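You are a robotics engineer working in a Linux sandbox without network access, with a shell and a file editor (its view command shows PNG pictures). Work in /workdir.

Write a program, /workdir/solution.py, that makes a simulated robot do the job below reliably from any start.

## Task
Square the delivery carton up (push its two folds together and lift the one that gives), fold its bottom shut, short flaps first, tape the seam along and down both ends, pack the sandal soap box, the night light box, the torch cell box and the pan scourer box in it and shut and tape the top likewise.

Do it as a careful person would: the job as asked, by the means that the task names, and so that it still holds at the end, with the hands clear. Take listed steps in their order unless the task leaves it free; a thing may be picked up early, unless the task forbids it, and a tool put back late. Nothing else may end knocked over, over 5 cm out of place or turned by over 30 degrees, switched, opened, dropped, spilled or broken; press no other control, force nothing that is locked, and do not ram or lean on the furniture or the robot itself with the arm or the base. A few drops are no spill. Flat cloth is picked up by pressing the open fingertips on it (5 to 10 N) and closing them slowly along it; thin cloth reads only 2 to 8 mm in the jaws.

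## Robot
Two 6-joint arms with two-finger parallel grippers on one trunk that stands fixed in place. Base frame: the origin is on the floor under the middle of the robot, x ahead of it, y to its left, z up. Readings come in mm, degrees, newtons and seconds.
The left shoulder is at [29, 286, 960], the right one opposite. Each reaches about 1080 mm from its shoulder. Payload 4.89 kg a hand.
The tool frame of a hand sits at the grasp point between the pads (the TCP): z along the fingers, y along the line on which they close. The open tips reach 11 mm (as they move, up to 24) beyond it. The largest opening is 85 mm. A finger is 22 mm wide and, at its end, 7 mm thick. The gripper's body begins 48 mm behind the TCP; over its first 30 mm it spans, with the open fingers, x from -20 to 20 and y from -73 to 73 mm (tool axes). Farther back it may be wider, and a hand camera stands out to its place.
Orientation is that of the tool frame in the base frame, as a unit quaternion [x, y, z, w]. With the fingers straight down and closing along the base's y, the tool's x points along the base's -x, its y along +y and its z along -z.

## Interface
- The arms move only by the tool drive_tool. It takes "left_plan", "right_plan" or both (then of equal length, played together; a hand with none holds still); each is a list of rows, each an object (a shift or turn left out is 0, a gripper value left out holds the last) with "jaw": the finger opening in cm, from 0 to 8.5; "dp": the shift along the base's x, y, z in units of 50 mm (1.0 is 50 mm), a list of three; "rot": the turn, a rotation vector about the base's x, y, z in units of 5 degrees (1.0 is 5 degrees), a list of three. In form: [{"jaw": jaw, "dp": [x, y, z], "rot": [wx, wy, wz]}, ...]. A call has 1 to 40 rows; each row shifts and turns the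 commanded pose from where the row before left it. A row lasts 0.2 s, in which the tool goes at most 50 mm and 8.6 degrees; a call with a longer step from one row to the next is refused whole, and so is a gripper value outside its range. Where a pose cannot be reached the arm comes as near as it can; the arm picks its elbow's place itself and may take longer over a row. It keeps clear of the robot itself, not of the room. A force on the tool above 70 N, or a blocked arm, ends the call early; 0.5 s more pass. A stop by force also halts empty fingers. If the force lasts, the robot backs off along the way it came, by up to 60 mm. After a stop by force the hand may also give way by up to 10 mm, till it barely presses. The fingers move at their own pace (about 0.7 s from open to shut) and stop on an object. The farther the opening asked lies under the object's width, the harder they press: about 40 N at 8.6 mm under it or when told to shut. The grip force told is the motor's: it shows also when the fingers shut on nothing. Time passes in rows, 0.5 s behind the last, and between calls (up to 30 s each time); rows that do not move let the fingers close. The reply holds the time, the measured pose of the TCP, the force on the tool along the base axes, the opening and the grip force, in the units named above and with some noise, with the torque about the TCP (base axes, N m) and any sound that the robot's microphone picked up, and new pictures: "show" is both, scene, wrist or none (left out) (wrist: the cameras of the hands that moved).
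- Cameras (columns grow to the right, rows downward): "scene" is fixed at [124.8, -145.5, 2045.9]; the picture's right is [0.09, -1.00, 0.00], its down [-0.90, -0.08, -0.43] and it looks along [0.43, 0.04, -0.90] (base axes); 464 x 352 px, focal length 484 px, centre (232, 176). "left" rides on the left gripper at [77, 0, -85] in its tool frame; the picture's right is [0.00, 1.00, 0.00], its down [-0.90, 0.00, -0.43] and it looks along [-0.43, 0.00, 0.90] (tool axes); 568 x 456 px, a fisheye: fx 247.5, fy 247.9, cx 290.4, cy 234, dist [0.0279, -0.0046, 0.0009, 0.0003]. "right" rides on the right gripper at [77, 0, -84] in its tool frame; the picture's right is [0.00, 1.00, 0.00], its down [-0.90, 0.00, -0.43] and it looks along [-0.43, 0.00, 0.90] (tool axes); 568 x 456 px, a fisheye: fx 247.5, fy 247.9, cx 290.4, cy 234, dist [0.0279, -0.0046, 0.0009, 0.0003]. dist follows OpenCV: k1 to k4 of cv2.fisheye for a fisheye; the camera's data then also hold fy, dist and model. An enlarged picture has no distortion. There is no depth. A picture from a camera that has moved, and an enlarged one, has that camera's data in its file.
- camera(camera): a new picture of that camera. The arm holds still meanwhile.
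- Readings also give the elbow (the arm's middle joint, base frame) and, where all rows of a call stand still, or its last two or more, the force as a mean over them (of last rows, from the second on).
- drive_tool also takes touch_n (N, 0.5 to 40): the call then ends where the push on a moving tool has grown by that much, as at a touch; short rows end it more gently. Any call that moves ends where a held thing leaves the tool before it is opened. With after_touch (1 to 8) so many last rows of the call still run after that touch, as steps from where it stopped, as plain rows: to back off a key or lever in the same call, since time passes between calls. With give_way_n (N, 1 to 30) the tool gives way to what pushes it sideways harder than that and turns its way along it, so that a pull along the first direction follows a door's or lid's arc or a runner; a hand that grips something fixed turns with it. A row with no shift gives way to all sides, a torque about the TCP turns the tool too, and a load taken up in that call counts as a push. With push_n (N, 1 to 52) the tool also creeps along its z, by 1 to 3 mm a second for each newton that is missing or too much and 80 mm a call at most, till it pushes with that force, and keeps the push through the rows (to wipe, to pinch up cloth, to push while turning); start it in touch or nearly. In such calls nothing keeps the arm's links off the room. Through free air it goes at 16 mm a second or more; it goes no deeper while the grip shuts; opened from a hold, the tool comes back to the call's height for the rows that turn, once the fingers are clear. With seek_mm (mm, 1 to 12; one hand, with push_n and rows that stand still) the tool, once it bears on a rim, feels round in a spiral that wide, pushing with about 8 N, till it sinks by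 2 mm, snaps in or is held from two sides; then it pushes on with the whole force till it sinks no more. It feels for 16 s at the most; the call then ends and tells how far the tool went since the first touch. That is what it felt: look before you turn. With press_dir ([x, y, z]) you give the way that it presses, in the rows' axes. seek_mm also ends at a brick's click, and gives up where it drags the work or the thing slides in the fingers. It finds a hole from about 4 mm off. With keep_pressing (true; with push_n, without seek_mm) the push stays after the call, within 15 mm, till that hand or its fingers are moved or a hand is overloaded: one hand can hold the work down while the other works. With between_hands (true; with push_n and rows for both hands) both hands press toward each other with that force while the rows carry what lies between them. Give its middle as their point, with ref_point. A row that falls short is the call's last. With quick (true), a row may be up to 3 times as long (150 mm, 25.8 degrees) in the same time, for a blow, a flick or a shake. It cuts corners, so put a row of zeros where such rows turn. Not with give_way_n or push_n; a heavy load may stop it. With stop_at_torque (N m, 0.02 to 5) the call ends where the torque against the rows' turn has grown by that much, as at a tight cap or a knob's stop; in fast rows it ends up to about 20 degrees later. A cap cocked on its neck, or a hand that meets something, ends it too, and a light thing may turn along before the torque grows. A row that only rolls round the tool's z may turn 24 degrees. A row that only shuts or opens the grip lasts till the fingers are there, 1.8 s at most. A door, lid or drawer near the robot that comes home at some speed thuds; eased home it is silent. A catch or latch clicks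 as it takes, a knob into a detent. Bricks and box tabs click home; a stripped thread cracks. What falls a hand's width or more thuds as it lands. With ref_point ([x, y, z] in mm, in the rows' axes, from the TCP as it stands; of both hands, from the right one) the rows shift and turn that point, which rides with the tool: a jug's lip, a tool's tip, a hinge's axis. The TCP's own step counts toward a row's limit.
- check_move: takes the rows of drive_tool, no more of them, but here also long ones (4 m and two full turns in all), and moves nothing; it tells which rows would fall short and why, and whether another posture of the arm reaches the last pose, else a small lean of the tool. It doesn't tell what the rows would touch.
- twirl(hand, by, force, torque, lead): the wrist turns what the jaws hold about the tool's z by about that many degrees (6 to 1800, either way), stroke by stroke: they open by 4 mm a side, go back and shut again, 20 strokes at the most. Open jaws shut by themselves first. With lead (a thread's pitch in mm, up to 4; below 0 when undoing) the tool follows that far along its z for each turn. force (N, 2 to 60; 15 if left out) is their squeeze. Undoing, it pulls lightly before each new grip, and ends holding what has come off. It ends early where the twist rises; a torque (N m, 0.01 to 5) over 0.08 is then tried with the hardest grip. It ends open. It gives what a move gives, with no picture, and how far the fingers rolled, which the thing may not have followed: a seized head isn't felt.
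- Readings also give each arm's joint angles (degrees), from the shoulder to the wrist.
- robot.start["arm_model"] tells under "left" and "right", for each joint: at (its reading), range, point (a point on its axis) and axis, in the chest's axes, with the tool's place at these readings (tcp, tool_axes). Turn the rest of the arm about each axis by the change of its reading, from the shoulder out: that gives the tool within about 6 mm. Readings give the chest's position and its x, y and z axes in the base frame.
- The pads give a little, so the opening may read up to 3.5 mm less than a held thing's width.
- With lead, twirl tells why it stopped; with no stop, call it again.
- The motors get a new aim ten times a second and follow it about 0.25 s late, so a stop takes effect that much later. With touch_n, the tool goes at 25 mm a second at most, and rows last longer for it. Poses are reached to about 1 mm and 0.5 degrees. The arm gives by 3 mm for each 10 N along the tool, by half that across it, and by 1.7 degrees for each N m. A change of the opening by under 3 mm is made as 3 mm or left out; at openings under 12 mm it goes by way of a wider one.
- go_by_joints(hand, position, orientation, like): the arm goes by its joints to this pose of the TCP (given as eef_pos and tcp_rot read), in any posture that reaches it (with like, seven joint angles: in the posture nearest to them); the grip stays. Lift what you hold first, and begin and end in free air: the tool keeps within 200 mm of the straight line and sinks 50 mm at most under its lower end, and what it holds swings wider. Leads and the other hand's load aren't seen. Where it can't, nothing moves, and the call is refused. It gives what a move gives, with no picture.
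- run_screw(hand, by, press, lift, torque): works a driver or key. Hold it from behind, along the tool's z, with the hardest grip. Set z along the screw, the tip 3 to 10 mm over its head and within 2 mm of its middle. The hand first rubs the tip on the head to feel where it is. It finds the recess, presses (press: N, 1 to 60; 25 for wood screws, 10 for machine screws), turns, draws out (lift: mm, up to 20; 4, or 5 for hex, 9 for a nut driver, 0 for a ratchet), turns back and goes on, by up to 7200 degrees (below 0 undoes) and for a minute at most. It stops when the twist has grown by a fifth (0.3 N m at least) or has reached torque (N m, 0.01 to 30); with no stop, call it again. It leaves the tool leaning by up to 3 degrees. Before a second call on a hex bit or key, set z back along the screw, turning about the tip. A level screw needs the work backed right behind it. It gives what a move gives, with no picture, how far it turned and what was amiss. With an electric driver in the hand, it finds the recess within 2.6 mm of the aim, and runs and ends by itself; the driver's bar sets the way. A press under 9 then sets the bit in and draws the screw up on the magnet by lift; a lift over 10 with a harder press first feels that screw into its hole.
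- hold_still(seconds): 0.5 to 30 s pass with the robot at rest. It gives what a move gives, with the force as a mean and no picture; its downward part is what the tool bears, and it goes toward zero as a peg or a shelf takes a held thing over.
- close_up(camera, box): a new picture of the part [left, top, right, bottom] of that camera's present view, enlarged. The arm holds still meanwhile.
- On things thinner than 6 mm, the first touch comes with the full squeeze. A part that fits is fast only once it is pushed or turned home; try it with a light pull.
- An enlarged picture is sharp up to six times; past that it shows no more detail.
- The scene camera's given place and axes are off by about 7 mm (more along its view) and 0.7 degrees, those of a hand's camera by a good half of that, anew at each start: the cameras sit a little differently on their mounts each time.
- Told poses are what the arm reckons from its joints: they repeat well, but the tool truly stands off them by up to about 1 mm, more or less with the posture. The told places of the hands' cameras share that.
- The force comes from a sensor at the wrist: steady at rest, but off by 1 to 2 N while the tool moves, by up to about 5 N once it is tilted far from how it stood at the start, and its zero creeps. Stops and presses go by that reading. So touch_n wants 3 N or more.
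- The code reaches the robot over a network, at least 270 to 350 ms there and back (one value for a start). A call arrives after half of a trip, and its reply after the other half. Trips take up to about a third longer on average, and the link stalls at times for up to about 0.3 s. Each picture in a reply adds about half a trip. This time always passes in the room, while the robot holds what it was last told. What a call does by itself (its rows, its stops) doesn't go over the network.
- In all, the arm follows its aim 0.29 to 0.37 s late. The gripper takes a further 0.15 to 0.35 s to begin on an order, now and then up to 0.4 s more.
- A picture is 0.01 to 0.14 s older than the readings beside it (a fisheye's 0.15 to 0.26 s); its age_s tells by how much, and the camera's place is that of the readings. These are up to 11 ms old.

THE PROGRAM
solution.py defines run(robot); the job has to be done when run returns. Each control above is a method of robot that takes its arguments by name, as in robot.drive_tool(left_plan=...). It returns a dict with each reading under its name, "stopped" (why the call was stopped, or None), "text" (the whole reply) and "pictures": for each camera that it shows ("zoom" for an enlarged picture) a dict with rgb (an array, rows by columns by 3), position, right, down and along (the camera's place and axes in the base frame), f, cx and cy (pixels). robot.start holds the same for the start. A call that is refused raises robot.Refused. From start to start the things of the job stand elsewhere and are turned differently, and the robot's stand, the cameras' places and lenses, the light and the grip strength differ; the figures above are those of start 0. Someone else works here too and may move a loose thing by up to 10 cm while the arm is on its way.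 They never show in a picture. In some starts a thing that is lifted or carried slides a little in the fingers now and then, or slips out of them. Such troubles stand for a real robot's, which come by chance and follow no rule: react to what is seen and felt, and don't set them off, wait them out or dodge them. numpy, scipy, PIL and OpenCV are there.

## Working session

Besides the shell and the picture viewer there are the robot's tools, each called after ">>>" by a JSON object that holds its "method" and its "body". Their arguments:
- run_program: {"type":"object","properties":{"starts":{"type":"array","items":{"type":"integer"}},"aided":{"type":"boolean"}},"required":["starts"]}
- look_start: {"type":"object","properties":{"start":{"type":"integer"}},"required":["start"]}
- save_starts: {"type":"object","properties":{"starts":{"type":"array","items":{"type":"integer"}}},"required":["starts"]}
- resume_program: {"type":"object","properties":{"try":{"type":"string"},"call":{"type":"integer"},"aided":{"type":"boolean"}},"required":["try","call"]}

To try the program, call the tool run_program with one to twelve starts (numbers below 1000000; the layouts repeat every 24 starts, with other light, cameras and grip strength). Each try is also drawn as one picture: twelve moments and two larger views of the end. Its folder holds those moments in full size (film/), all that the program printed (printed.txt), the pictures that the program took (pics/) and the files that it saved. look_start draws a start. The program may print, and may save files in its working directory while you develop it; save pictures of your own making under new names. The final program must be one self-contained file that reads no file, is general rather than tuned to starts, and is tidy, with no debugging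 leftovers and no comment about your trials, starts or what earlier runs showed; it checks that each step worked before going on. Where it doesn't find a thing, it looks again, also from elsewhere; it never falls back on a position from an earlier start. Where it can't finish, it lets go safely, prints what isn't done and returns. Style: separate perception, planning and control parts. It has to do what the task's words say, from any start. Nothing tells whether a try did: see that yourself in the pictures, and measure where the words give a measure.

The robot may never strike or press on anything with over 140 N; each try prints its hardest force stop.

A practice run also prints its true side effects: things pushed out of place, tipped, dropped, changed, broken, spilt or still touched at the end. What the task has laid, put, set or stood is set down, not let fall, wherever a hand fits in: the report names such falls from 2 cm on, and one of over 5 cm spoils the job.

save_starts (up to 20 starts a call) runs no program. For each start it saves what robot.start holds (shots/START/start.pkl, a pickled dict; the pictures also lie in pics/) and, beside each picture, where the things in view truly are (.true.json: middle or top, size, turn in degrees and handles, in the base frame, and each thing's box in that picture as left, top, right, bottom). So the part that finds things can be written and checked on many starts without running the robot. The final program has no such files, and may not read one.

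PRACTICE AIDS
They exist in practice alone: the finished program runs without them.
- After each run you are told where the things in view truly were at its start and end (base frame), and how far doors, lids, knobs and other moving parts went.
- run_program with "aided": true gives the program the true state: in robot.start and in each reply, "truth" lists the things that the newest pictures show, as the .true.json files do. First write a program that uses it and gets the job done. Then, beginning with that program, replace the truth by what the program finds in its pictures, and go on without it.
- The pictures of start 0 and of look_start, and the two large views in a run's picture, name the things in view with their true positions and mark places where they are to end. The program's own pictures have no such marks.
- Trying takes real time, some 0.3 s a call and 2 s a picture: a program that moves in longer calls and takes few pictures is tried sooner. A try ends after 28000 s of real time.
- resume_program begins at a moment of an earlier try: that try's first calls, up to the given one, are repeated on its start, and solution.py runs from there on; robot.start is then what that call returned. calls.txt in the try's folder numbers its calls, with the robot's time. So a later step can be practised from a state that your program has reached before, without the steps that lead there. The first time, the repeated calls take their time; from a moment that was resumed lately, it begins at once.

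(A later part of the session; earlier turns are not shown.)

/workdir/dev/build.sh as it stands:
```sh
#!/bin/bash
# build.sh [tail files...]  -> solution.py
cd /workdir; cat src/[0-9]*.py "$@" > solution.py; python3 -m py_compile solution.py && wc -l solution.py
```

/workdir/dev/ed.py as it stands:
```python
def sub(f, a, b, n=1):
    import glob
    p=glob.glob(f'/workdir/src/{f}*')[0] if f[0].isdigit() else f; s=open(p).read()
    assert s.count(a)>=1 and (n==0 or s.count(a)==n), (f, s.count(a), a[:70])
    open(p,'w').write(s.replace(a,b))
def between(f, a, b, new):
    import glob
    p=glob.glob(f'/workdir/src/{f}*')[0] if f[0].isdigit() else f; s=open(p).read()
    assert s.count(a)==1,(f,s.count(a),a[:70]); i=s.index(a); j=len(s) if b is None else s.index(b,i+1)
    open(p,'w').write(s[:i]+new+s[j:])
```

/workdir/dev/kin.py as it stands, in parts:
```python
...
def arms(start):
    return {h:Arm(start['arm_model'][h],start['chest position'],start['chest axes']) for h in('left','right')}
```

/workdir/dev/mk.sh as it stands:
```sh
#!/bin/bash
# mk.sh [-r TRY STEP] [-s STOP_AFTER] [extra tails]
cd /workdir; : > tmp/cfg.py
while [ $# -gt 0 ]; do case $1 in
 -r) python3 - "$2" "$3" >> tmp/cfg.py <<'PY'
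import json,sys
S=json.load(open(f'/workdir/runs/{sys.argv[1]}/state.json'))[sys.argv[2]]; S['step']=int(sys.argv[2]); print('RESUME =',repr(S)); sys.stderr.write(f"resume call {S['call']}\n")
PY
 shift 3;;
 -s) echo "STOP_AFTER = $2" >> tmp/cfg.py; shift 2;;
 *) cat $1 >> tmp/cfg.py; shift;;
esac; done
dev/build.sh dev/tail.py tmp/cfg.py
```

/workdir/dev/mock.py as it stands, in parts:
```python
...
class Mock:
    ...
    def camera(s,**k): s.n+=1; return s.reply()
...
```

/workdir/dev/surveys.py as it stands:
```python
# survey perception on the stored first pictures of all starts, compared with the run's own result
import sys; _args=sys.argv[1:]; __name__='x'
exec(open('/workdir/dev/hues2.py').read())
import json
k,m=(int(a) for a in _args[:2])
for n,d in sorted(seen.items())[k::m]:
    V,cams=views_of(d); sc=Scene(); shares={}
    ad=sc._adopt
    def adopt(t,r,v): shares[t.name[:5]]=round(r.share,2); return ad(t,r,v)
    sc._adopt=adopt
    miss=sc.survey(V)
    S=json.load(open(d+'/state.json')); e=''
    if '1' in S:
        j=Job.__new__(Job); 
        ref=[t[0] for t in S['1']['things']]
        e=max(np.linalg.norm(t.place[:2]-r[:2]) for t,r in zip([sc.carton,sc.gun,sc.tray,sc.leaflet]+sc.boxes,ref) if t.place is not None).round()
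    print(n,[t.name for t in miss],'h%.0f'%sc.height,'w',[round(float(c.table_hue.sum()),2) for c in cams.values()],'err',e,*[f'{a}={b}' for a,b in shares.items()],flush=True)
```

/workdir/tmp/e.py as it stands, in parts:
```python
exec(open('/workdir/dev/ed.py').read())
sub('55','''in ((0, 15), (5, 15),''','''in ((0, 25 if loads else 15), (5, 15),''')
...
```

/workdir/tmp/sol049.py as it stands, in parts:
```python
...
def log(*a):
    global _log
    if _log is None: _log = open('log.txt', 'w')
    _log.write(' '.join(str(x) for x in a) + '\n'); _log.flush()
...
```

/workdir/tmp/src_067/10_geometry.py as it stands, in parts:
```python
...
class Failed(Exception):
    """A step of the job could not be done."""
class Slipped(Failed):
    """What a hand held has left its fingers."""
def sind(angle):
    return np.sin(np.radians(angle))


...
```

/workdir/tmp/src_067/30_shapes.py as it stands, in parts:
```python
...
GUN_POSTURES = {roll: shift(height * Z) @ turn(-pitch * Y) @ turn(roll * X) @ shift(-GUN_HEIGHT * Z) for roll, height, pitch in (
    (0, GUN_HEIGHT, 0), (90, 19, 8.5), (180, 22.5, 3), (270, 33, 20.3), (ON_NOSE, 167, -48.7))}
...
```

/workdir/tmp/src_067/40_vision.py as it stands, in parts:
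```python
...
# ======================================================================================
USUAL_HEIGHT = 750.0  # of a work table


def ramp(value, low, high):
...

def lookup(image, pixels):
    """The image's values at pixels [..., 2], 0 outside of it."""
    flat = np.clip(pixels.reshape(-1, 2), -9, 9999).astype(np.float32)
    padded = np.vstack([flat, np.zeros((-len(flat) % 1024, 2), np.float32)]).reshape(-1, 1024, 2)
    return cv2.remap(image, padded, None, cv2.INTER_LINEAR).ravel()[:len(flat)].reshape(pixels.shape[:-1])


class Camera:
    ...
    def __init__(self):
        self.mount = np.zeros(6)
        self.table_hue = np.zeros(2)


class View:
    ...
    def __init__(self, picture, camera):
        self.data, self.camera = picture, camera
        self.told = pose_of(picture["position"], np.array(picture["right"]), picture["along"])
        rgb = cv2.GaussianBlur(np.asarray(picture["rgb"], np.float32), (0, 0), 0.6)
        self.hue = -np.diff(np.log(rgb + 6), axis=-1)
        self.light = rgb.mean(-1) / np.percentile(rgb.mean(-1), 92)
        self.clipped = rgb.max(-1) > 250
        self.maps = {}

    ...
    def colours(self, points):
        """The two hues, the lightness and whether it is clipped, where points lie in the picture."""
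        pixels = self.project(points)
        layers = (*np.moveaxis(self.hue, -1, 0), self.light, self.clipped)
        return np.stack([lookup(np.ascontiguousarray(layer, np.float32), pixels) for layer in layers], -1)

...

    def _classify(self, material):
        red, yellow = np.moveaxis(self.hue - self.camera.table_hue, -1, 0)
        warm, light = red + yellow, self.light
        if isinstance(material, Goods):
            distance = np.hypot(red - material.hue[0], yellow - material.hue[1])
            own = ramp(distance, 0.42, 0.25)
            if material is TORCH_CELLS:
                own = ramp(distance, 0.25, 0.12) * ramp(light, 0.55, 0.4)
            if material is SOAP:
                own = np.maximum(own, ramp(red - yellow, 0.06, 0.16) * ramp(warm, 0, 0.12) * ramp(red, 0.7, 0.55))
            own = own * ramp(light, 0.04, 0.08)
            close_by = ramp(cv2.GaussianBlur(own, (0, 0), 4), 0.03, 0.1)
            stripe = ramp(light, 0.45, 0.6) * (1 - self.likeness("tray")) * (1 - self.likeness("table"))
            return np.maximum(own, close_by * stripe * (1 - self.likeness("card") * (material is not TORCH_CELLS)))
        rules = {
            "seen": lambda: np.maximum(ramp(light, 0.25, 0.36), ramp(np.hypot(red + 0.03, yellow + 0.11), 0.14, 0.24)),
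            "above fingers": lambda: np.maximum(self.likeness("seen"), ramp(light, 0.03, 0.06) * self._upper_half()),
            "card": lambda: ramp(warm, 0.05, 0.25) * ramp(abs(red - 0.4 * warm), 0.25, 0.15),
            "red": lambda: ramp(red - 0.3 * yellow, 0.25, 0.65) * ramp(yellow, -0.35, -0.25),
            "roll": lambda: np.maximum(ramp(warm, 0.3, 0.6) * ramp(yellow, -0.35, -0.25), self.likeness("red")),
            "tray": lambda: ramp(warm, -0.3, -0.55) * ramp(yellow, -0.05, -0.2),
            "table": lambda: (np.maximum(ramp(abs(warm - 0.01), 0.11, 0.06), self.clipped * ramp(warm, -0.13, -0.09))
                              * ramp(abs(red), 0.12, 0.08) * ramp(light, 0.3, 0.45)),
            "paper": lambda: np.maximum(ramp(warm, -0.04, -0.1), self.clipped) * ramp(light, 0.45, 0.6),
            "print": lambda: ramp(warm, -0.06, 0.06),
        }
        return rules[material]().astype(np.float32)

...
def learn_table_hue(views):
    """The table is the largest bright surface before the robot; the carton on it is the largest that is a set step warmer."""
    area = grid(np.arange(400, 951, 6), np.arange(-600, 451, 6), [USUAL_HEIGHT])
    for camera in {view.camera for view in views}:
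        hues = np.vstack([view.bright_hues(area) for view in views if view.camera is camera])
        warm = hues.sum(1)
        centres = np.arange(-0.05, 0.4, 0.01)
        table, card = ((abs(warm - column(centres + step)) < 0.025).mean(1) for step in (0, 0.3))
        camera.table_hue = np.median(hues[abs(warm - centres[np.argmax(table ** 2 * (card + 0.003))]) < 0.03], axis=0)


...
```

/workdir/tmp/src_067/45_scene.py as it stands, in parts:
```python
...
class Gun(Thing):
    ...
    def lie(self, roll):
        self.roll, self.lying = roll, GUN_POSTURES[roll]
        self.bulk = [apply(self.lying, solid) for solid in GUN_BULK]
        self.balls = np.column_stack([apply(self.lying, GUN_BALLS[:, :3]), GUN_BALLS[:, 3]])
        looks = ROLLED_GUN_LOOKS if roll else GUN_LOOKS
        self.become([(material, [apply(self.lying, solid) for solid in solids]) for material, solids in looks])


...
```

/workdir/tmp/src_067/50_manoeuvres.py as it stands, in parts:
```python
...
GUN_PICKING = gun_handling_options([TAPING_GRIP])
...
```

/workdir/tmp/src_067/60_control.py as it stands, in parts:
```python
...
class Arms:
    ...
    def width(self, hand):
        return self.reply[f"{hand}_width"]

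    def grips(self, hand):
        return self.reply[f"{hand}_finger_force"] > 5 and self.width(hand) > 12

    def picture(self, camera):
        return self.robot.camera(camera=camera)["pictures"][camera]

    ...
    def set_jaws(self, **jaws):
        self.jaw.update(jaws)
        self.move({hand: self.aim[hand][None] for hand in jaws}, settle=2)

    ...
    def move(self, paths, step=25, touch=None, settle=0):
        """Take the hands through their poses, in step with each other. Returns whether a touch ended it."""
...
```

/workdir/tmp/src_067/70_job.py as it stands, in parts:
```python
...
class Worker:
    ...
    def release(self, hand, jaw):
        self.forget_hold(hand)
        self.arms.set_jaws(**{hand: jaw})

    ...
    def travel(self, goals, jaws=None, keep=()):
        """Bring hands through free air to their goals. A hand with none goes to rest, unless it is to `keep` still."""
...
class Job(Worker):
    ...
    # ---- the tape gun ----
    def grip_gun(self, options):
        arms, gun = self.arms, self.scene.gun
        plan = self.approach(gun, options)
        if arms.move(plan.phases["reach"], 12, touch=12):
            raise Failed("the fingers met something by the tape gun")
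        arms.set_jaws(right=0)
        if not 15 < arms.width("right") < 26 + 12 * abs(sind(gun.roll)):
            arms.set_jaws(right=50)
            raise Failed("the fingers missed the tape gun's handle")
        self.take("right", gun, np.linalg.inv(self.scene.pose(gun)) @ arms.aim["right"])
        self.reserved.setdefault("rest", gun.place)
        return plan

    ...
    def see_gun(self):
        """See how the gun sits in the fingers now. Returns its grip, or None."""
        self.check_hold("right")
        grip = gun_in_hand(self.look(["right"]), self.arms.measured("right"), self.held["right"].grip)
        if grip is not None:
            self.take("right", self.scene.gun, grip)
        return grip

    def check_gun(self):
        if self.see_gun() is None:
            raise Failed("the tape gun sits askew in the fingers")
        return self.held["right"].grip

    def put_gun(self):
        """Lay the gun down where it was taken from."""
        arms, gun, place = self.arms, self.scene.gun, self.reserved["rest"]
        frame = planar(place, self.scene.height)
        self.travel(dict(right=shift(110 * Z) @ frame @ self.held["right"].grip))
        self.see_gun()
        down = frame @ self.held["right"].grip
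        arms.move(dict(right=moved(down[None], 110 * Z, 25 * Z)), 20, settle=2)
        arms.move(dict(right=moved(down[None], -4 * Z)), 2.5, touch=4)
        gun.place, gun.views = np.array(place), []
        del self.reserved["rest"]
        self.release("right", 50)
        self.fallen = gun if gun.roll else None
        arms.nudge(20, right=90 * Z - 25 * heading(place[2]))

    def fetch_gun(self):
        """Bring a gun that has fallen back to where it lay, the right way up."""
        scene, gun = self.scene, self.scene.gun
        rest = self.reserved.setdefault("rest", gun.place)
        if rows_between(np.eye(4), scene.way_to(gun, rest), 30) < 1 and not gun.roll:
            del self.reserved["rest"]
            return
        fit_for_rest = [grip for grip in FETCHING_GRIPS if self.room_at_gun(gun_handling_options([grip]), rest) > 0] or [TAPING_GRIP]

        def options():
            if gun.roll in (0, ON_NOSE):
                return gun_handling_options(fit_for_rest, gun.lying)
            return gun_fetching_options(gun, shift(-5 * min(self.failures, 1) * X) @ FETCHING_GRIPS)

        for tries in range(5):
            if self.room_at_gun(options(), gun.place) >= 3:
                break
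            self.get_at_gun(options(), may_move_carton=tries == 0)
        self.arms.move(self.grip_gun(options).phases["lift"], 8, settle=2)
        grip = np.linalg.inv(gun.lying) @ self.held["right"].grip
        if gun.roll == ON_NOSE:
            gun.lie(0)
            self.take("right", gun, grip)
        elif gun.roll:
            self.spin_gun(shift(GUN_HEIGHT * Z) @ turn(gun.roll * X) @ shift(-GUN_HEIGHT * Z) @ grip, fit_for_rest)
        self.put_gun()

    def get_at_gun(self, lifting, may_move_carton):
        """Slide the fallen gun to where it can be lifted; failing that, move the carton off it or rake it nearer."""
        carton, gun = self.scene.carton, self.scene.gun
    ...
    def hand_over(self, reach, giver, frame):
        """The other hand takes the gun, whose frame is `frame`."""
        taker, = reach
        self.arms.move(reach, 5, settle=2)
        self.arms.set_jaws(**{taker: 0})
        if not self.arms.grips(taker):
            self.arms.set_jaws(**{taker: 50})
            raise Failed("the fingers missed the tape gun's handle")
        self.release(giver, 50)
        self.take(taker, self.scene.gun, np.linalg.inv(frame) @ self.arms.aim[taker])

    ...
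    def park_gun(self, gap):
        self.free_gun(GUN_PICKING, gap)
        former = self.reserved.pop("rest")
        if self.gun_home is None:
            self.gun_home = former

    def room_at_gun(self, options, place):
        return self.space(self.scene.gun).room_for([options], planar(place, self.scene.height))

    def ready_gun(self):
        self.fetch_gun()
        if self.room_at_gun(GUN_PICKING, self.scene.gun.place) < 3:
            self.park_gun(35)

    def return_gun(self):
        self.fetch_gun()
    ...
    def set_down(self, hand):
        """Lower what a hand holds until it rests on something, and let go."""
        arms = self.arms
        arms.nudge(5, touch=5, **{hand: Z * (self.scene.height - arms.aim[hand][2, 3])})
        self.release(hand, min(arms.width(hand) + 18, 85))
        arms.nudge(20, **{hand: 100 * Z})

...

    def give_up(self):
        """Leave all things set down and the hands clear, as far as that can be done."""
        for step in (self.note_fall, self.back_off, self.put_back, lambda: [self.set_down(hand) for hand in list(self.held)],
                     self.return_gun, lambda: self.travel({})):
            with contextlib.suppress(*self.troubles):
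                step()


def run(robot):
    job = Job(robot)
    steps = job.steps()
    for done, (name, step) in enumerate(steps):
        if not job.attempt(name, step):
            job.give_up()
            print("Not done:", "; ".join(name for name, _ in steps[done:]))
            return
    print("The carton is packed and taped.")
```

View /workdir/tmp/m.png

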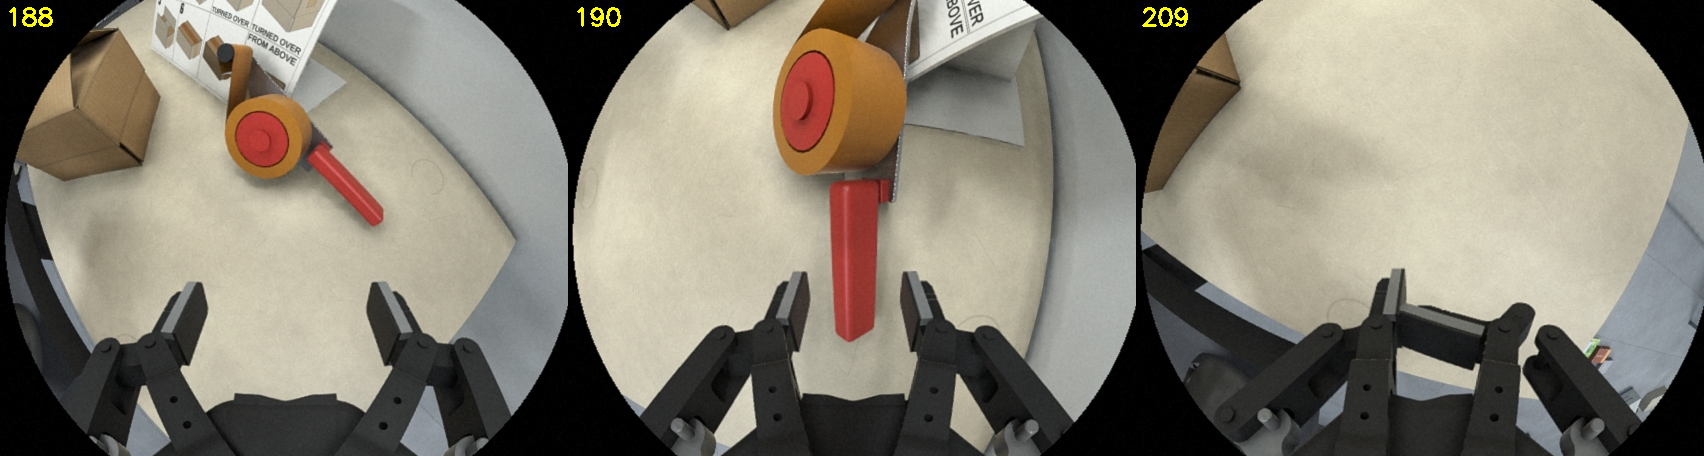

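```bash
cd /workdir && export OMP_NUM_THREADS=1 && python - <<'E'
exec(open('/workdir/dev/ed.py').read())
sub('40','USUAL_HEIGHT = 750.0  # of a work table\n','USUAL_HEIGHT = 750.0  # of a work table\nTABLE_HUE = np.array([0.034, 0.131])  # in a picture with no colour cast\n')
sub('40','''def lookup(image''','''def hues_of(rgb):
    """How much redder than green, and greener than blue, pixels are."""
    return -np.diff(np.log(rgb + 6), axis=-1)


def lookup(image''')
sub('40','self.table_hue = np.zeros(2)','self.table_hue = TABLE_HUE')
sub('40','''        rgb = cv2.GaussianBlur(np.asarray(picture["rgb"], np.float32), (0, 0), 0.6)
        self.hue = -np.diff(np.log(rgb + 6), axis=-1)
''','''        self.rgb = rgb = cv2.GaussianBlur(np.asarray(picture["rgb"], np.float32), (0, 0), 0.6)
''')
sub('40','np.moveaxis(self.hue, -1, 0), self.light','np.moveaxis(hues_of(self.rgb), -1, 0), self.light')
sub('40','''    def _classify(self, material):
        red, yellow = np.moveaxis(self.hue - self.camera.table_hue, -1, 0)
''','''    @functools.cached_property
    def tints(self):
        """The two hues beyond the table's, with the camera's colour cast taken out."""
        cast = np.r_[0, np.cumsum(TABLE_HUE - self.camera.table_hue)]
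        return np.moveaxis(hues_of(self.rgb * np.exp(cast.mean() - cast)) - TABLE_HUE, -1, 0)

    def _classify(self, material):
        red, yellow = self.tints
''')
sub('40','np.arange(-0.05, 0.4, 0.01)','np.arange(-0.5, 0.9, 0.01)')
sub('45','''        self.roll, self.lying = roll, GUN_POSTURES[roll]
''','''        self.roll, self.lying = roll, GUN_POSTURES[roll]
        self.handle_width = 34 if roll in (90, 270) else 22  # as the jaws read it
''')
sub('70','''        arms.set_jaws(right=0)
        if not 15 < arms.width("right") < 26 + 12 * abs(sind(gun.roll)):
            arms.set_jaws(right=50)
            raise Failed("the fingers missed the tape gun's handle")
''','''        self.close_on_handle("right")
''')
sub('70','''    def grip_gun(self, options):''','''    def close_on_handle(self, hand):
        self.arms.set_jaws(**{hand: 0})
        if not 15 < self.arms.width(hand) < self.scene.gun.handle_width + 4:
            self.arms.set_jaws(**{hand: 50})
            raise Failed("the fingers missed the tape gun's handle")

    def grip_gun(self, options):''')
sub('70','''        self.arms.set_jaws(**{taker: 0})
        if not self.arms.grips(taker):
            self.arms.set_jaws(**{taker: 50})
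            raise Failed("the fingers missed the tape gun's handle")
''','''        self.close_on_handle(taker)
''')
sub('70','''        self.see_gun()
        down =''','''        lies_well = self.see_gun() is not None and not gun.roll
        down =''')
sub('70','''        del self.reserved["rest"]
        self.release("right", 50)
        self.fallen = gun if gun.roll else None
''','''        if lies_well:
            del self.reserved["rest"]
        else:
            self.fallen = gun
        self.release("right", 50)
''')
sub('70','''        self.arms.move(self.grip_gun(options).phases["lift"], 8, settle=2)
''','''        self.arms.move(self.grip_gun(options).phases["lift"], 8, settle=2)
        if self.arms.width("right") < gun.handle_width - 6:
            raise Slipped("the tape gun has rolled in the fingers")
''')
sub('70','''@ grip, fit_for_rest)
        self.put_gun()
''','''@ grip, fit_for_rest)
        self.put_gun()
        if self.fallen:
            raise Slipped("the tape gun may not lie as it should")
''')
sub('70','''        if self.room_at_gun(GUN_PICKING, self.scene.gun.place) < 3:
            self.park_gun(35)
''','''        if self.room_at_gun(GUN_PICKING, self.scene.gun.place) < 3:
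            with contextlib.suppress(NoPlace):
                self.park_gun(35)
''')
sub('70','''    def give_up(self):
        """Leave all things set down and the hands clear, as far as that can be done."""
        for step in (self.note_fall, self.back_off, self.put_back, lambda: [self.set_down(hand) for hand in list(self.held)],
                     self.return_gun, lambda: self.travel({})):
            with''','''    def give_up(self, begun):
        """Leave all things set down and the hands clear, as far as that can be done."""
        tidying = [self.put_back, lambda: [self.set_down(hand) for hand in list(self.held)], self.return_gun, lambda: self.travel({})]
        for step in [self.note_fall, self.back_off] + (tidying if begun else []):
            with''')
sub('70','job.give_up()','job.give_up(begun=done > 0)')
E
grep -c "in hand gun None" runs/0[56]*/log.txt | grep -v ":0"; grep -n "\.hue\b" src/*.py | head; dev/mk.sh; (python dev/surveys.py 0 2 > tmp/sv0.txt 2>&1 &  python dev/surveys.py 1 2 > tmp/sv1.txt 2>&1; wait) ; sort -n tmp/sv0.txt tmp/sv1.txt | awk '$2!="[]" || $9>6 || /=0\.[0-4]/ || $1>=120' | cut -c1-200; cat tmp/sv?.txt | wc -l
```

```text
runs/062_start74/log.txt:1
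runs/062_start80/log.txt:1
runs/062_start92/log.txt:1
runs/062_start95/log.txt:1
runs/066_start87/log.txt:1
runs/067_start133/log.txt:1
src/40_vision.py:85:            distance = np.hypot(red - material.hue[0], yellow - material.hue[1])
2630 solution.py
1 [] h736 w [0.17, 0.13, 0.19] err 79.0 carto=0.94 tray=0.84 tape =0.87 torch=0.74 sanda=0.79 night=0.84 pan s=0.94
7 [] h732 w [0.17, 0.09, 0.21] err 78.0 carto=0.93 tray=0.77 tape =0.88 torch=0.88 sanda=0.8 night=0.77 pan s=0.96
24 [] h739 w [0.11, 0.2, 0.16] err 80.0 carto=0.9 tray=0.73 tape =0.9 torch=0.82 sanda=0.81 night=0.77 pan s=0.94
28 [] h738 w [0.31, 0.15, 0.15] err 79.0 carto=0.86 tray=0.5 tape =0.94 torch=0.84 sanda=0.65 night=0.8 pan s=0.98
30 [] h741 w [0.12, 0.12, 0.26] err 78.0 carto=0.97 tray=0.87 tape =0.92 torch=0.86 sanda=0.92 night=0.82 pan s=0.95
31 [] h743 w [0.16, 0.17, 0.19] err 79.0 carto=0.96 tray=0.86 tape =0.92 torch=0.85 sanda=0.91 night=0.73 pan s=0.94
34 [] h730 w [0.2, 0.11, 0.19] err 82.0 carto=0.86 tray=0.74 tape =0.93 torch=0.77 sanda=0.78 night=0.83 pan s=0.99
36 [] h738 w [0.19, 0.21, 0.19] err 77.0 carto=0.93 tray=0.7 tape =0.95 torch=0.71 sanda=0.78 night=0.82 pan s=0.92
38 [] h737 w [0.12, 0.16, 0.11] err 78.0 carto=0.88 tray=0.83 tape =0.93 torch=0.75 sanda=0.81 night=0.88 pan s=0.9
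39 [] h738 w [0.15, 0.13, 0.2] err 79.0 carto=0.94 tray=0.78 tape =0.93 torch=0.89 sanda=0.93 night=0.75 pan s=0.96
41 [] h738 w [0.16, 0.19, 0.17] err 79.0 carto=0.88 tray=0.74 tape =0.95 torch=0.9 sanda=0.88 night=0.84 pan s=0.94
42 [] h737 w [0.14, 0.15, 0.14] err 79.0 carto=0.88 tray=0.76 tape =0.93 torch=0.8 sanda=0.76 night=0.86 pan s=0.96
44 [] h738 w [0.19, 0.21, 0.15] err 78.0 carto=0.9 tray=0.9 tape =0.92 torch=0.84 sanda=0.83 night=0.81 pan s=0.98
45 [] h740 w [0.21, 0.17, 0.26] err 80.0 carto=0.92 tray=0.64 tape =0.92 torch=0.88 sanda=0.84 night=0.93 pan s=0.88
47 [] h740 w [0.13, 0.19, 0.14] err 79.0 carto=0.9 tray=0.72 tape =0.88 torch=0.81 sanda=0.79 night=0.8 pan s=0.98
50 [] h742 w [0.12, 0.15, 0.14] err 0.0 carto=0.85 tray=0.59 tape =0.92 torch=0.49 sanda=0.8 night=0.76 pan s=0.98
59 [] h742 w [0.19, 0.18, 0.19] err 8.0 carto=0.9 tray=0.77 tape =0.96 torch=0.71 sanda=0.74 night=0.87 pan s=0.91
70 [] h744 w [0.22, 0.18, 0.2] err 8.0 carto=0.9 tray=0.74 tape =0.94 torch=0.83 sanda=0.73 night=0.87 pan s=0.96
74 [] h739 w [0.22, 0.11, 0.18] err 11.0 carto=0.87 tray=0.69 tape =0.95 torch=0.48 sanda=0.79 night=0.81 pan s=0.92
84 [] h738 w [0.18, 0.03, 0.13] err  carto=0.92 tray=0.74 tape =0.95 torch=0.77 sanda=0.76 night=0.84 pan s=0.92
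120 [] h735 w [0.16, 0.17, 0.17] err 0.0 carto=0.91 tray=0.88 tape =0.92 torch=0.86 sanda=0.83 night=0.85 pan s=0.98
121 [] h735 w [0.11, 0.13, 0.17] err 0.0 carto=0.93 tray=0.83 tape =0.86 torch=0.82 sanda=0.81 night=0.8 pan s=0.96
122 [] h739 w [0.14, 0.16, 0.12] err 0.0 carto=0.86 tray=0.59 tape =0.95 torch=0.52 sanda=0.78 night=0.75 pan s=0.99
123 [] h738 w [0.18, 0.17, 0.19] err 0.0 carto=0.9 tray=0.81 tape =0.93 torch=0.79 sanda=0.85 night=0.69 pan s=0.69
124 [] h737 w [0.13, 0.16, 0.15] err 0.0 carto=0.89 tray=0.81 tape =0.93 torch=0.82 sanda=0.83 night=0.89 pan s=0.98
125 [] h741 w [0.21, 0.25, 0.15] err 0.0 carto=0.87 tray=0.72 tape =0.93 torch=0.83 sanda=0.9 night=0.8 pan s=0.96
126 [] h745 w [0.2, 0.16, 0.13] err 0.0 carto=0.93 tray=0.73 tape =0.93 torch=0.86 sanda=0.88 night=0.7 pan s=0.93
127 [] h731 w [0.13, 0.15, 0.15] err 0.0 carto=0.91 tray=0.7 tape =0.89 torch=0.84 sanda=0.82 night=0.78 pan s=0.92
128 [] h740 w [0.21, -0.09, 0.22] err  carto=0.92 tray=0.78 tape =0.96 torch=0.86 sanda=0.77 night=0.68 pan s=0.96
129 [] h742 w [0.09, 0.1, 0.13] err 6.0 carto=0.9 tray=0.73 tape =0.95 torch=0.8 sanda=0.92 night=0.97 pan s=0.96
130 [] h737 w [0.18, 0.11, 0.2] err 0.0 carto=0.9 tray=0.77 tape =0.87 torch=0.81 sanda=0.67 night=0.84 pan s=0.99
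133 [] h739 w [0.21, 0.15, 0.17] err 0.0 carto=0.99 tray=0.84 tape =0.9 torch=0.9 sanda=0.91 night=0.85 pan s=0.92
85
```

```bash
cd /workdir; ls; wc -l src/*; ls tries 2>/dev/null | tail -5
```

```text
__pycache__
dev
pics
runs
shots
solution.py
src
start0
tmp
    18 src/00_head.py
    95 src/10_geometry.py
   115 src/20_robot.py
   102 src/30_shapes.py
   327 src/40_vision.py
   240 src/45_scene.py
   449 src/50_manoeuvres.py
   232 src/55_planner.py
   160 src/60_control.py
   785 src/70_job.py
  2523 total
```

```bash
cd /workdir; cat dev/mk.sh; cat dev/build.sh; cat dev/dryall.sh; cat dev/ends.py; ls dev; ls shots | head -50
```

```text
#!/bin/bash
# mk.sh [-r TRY STEP] [-s STOP_AFTER] [extra tails]
cd /workdir; : > tmp/cfg.py
while [ $# -gt 0 ]; do case $1 in
 -r) python3 - "$2" "$3" >> tmp/cfg.py <<'PY'
import json,sys
S=json.load(open(f'/workdir/runs/{sys.argv[1]}/state.json'))[sys.argv[2]]; S['step']=int(sys.argv[2]); print('RESUME =',repr(S)); sys.stderr.write(f"resume call {S['call']}\n")
PY
 shift 3;;
 -s) echo "STOP_AFTER = $2" >> tmp/cfg.py; shift 2;;
 *) cat $1 >> tmp/cfg.py; shift;;
esac; done
dev/build.sh dev/tail.py tmp/cfg.py
#!/bin/bash
# build.sh [tail files...]  -> solution.py
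cd /workdir; cat src/[0-9]*.py "$@" > solution.py; python3 -m py_compile solution.py && wc -l solution.py
#!/bin/bash
cd /workdir; export OMP_NUM_THREADS=1
L="${@:-$(seq 0 23)}"; echo $L | tr ' ' '\n' | xargs -P2 -I{} python3 dev/dry.py {} -q 2>&1 | sort -n
# crops of the tape check pictures: bottom (L,R), top (L,R) per run -> tmp/m.png
import sys,glob,re,os,cv2,numpy as np
rows=[]
for d in sorted(sum([glob.glob(f'/workdir/runs/{p}*') for p in sys.argv[1:]],[])):
    files=[f for f in sorted(glob.glob(d+'/pics/*.png')) if not os.path.basename(f).startswith('000')]
    if os.path.exists(d+'/log.txt'):
        k=0;last={}
        for l in open(d+'/log.txt'):
            if l.startswith('== '): st=int(l.split()[1])
            if re.match(r'  \d+ cam ',l): last.setdefault(st,[]).append(k); k+=1
        idx=last.get(5,[0,0])[-2:]+last.get(14,[0,0])[-2:]
    else: idx=[-2,-1]
    ims=[cv2.imread(files[i])[40:215,170:410].copy() for i in idx]
    cv2.putText(ims[0],d.split('start')[-1],(2,14),0,0.5,(0,255,255),1)
    rows.append(np.hstack(ims))
n=8//len(idx)
rows+=[rows[0]*0]*(-len(rows)%n)
cv2.imwrite('/workdir/tmp/m.png',np.vstack([np.hstack(rows[i:i+n]) for i in range(0,len(rows),n)]))
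base0.py
build.sh
cam.py
cmpforce.py
data.py
dbg.py
drops.py
drops3.py
dry.py
dryall.sh
dryn.py
e1.py
e10.py
e11.py
e12.py
e13.py
e2.py
e3.py
e4.py
e5.py
e6.py
e6m.py
e7.py
e7m.py
e8.py
e8m.py
e9.py
ed.py
ends.py
fallen.py
falltest.py
fell.py
g1.py
gun0.py
holdstat.py
hues.py
hues2.py
hues3.py
kin.py
last.sh
lib.py
lowstat.py
mk.sh
mock.py
mont.py
once.py
p1.py
plan.py
probe_arms.py
probe_link.py
probe_look.py
probe_room.py
probe_sq.py
redo.py
routes.py
rv.py
s1.py
slips.py
sqstat.py
st0.py
st1.py
st2.py
surveys.py
tail.py
tail0.py
tapepics.py
tapestat.py
vk.py
0
1
10
11
12
13
14
15
16
17
18
19
2
20
21
22
23
3
4
5
5000
5001
5002
5003
5004
5005
5006
5007
5008
5009
5010
5011
5012
5013
5014
5015
5016
5017
5018
5019
6
7
8
9
```

```bash
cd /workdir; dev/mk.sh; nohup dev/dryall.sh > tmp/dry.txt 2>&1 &
cd /workdir; python3 dev/ends.py 067 ; ls runs | tail -13; cat dev/surveys.py
```

```text
2630 solution.py
066_start94
067_start120
067_start121
067_start122
067_start123
067_start124
067_start125
067_start126
067_start127
067_start128
067_start129
067_start130
067_start133
# survey perception on the stored first pictures of all starts, compared with the run's own result
import sys; _args=sys.argv[1:]; __name__='x'
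exec(open('/workdir/dev/hues2.py').read())
import json
k,m=(int(a) for a in _args[:2])
for n,d in sorted(seen.items())[k::m]:
    V,cams=views_of(d); sc=Scene(); shares={}
    ad=sc._adopt
    def adopt(t,r,v): shares[t.name[:5]]=round(r.share,2); return ad(t,r,v)
    sc._adopt=adopt
    miss=sc.survey(V)
    S=json.load(open(d+'/state.json')); e=''
    if '1' in S:
        j=Job.__new__(Job); 
        ref=[t[0] for t in S['1']['things']]
        e=max(np.linalg.norm(t.place[:2]-r[:2]) for t,r in zip([sc.carton,sc.gun,sc.tray,sc.leaflet]+sc.boxes,ref) if t.place is not None).round()
    print(n,[t.name for t in miss],'h%.0f'%sc.height,'w',[round(float(c.table_hue.sum()),2) for c in cams.values()],'err',e,*[f'{a}={b}' for a,b in shares.items()],flush=True)
```

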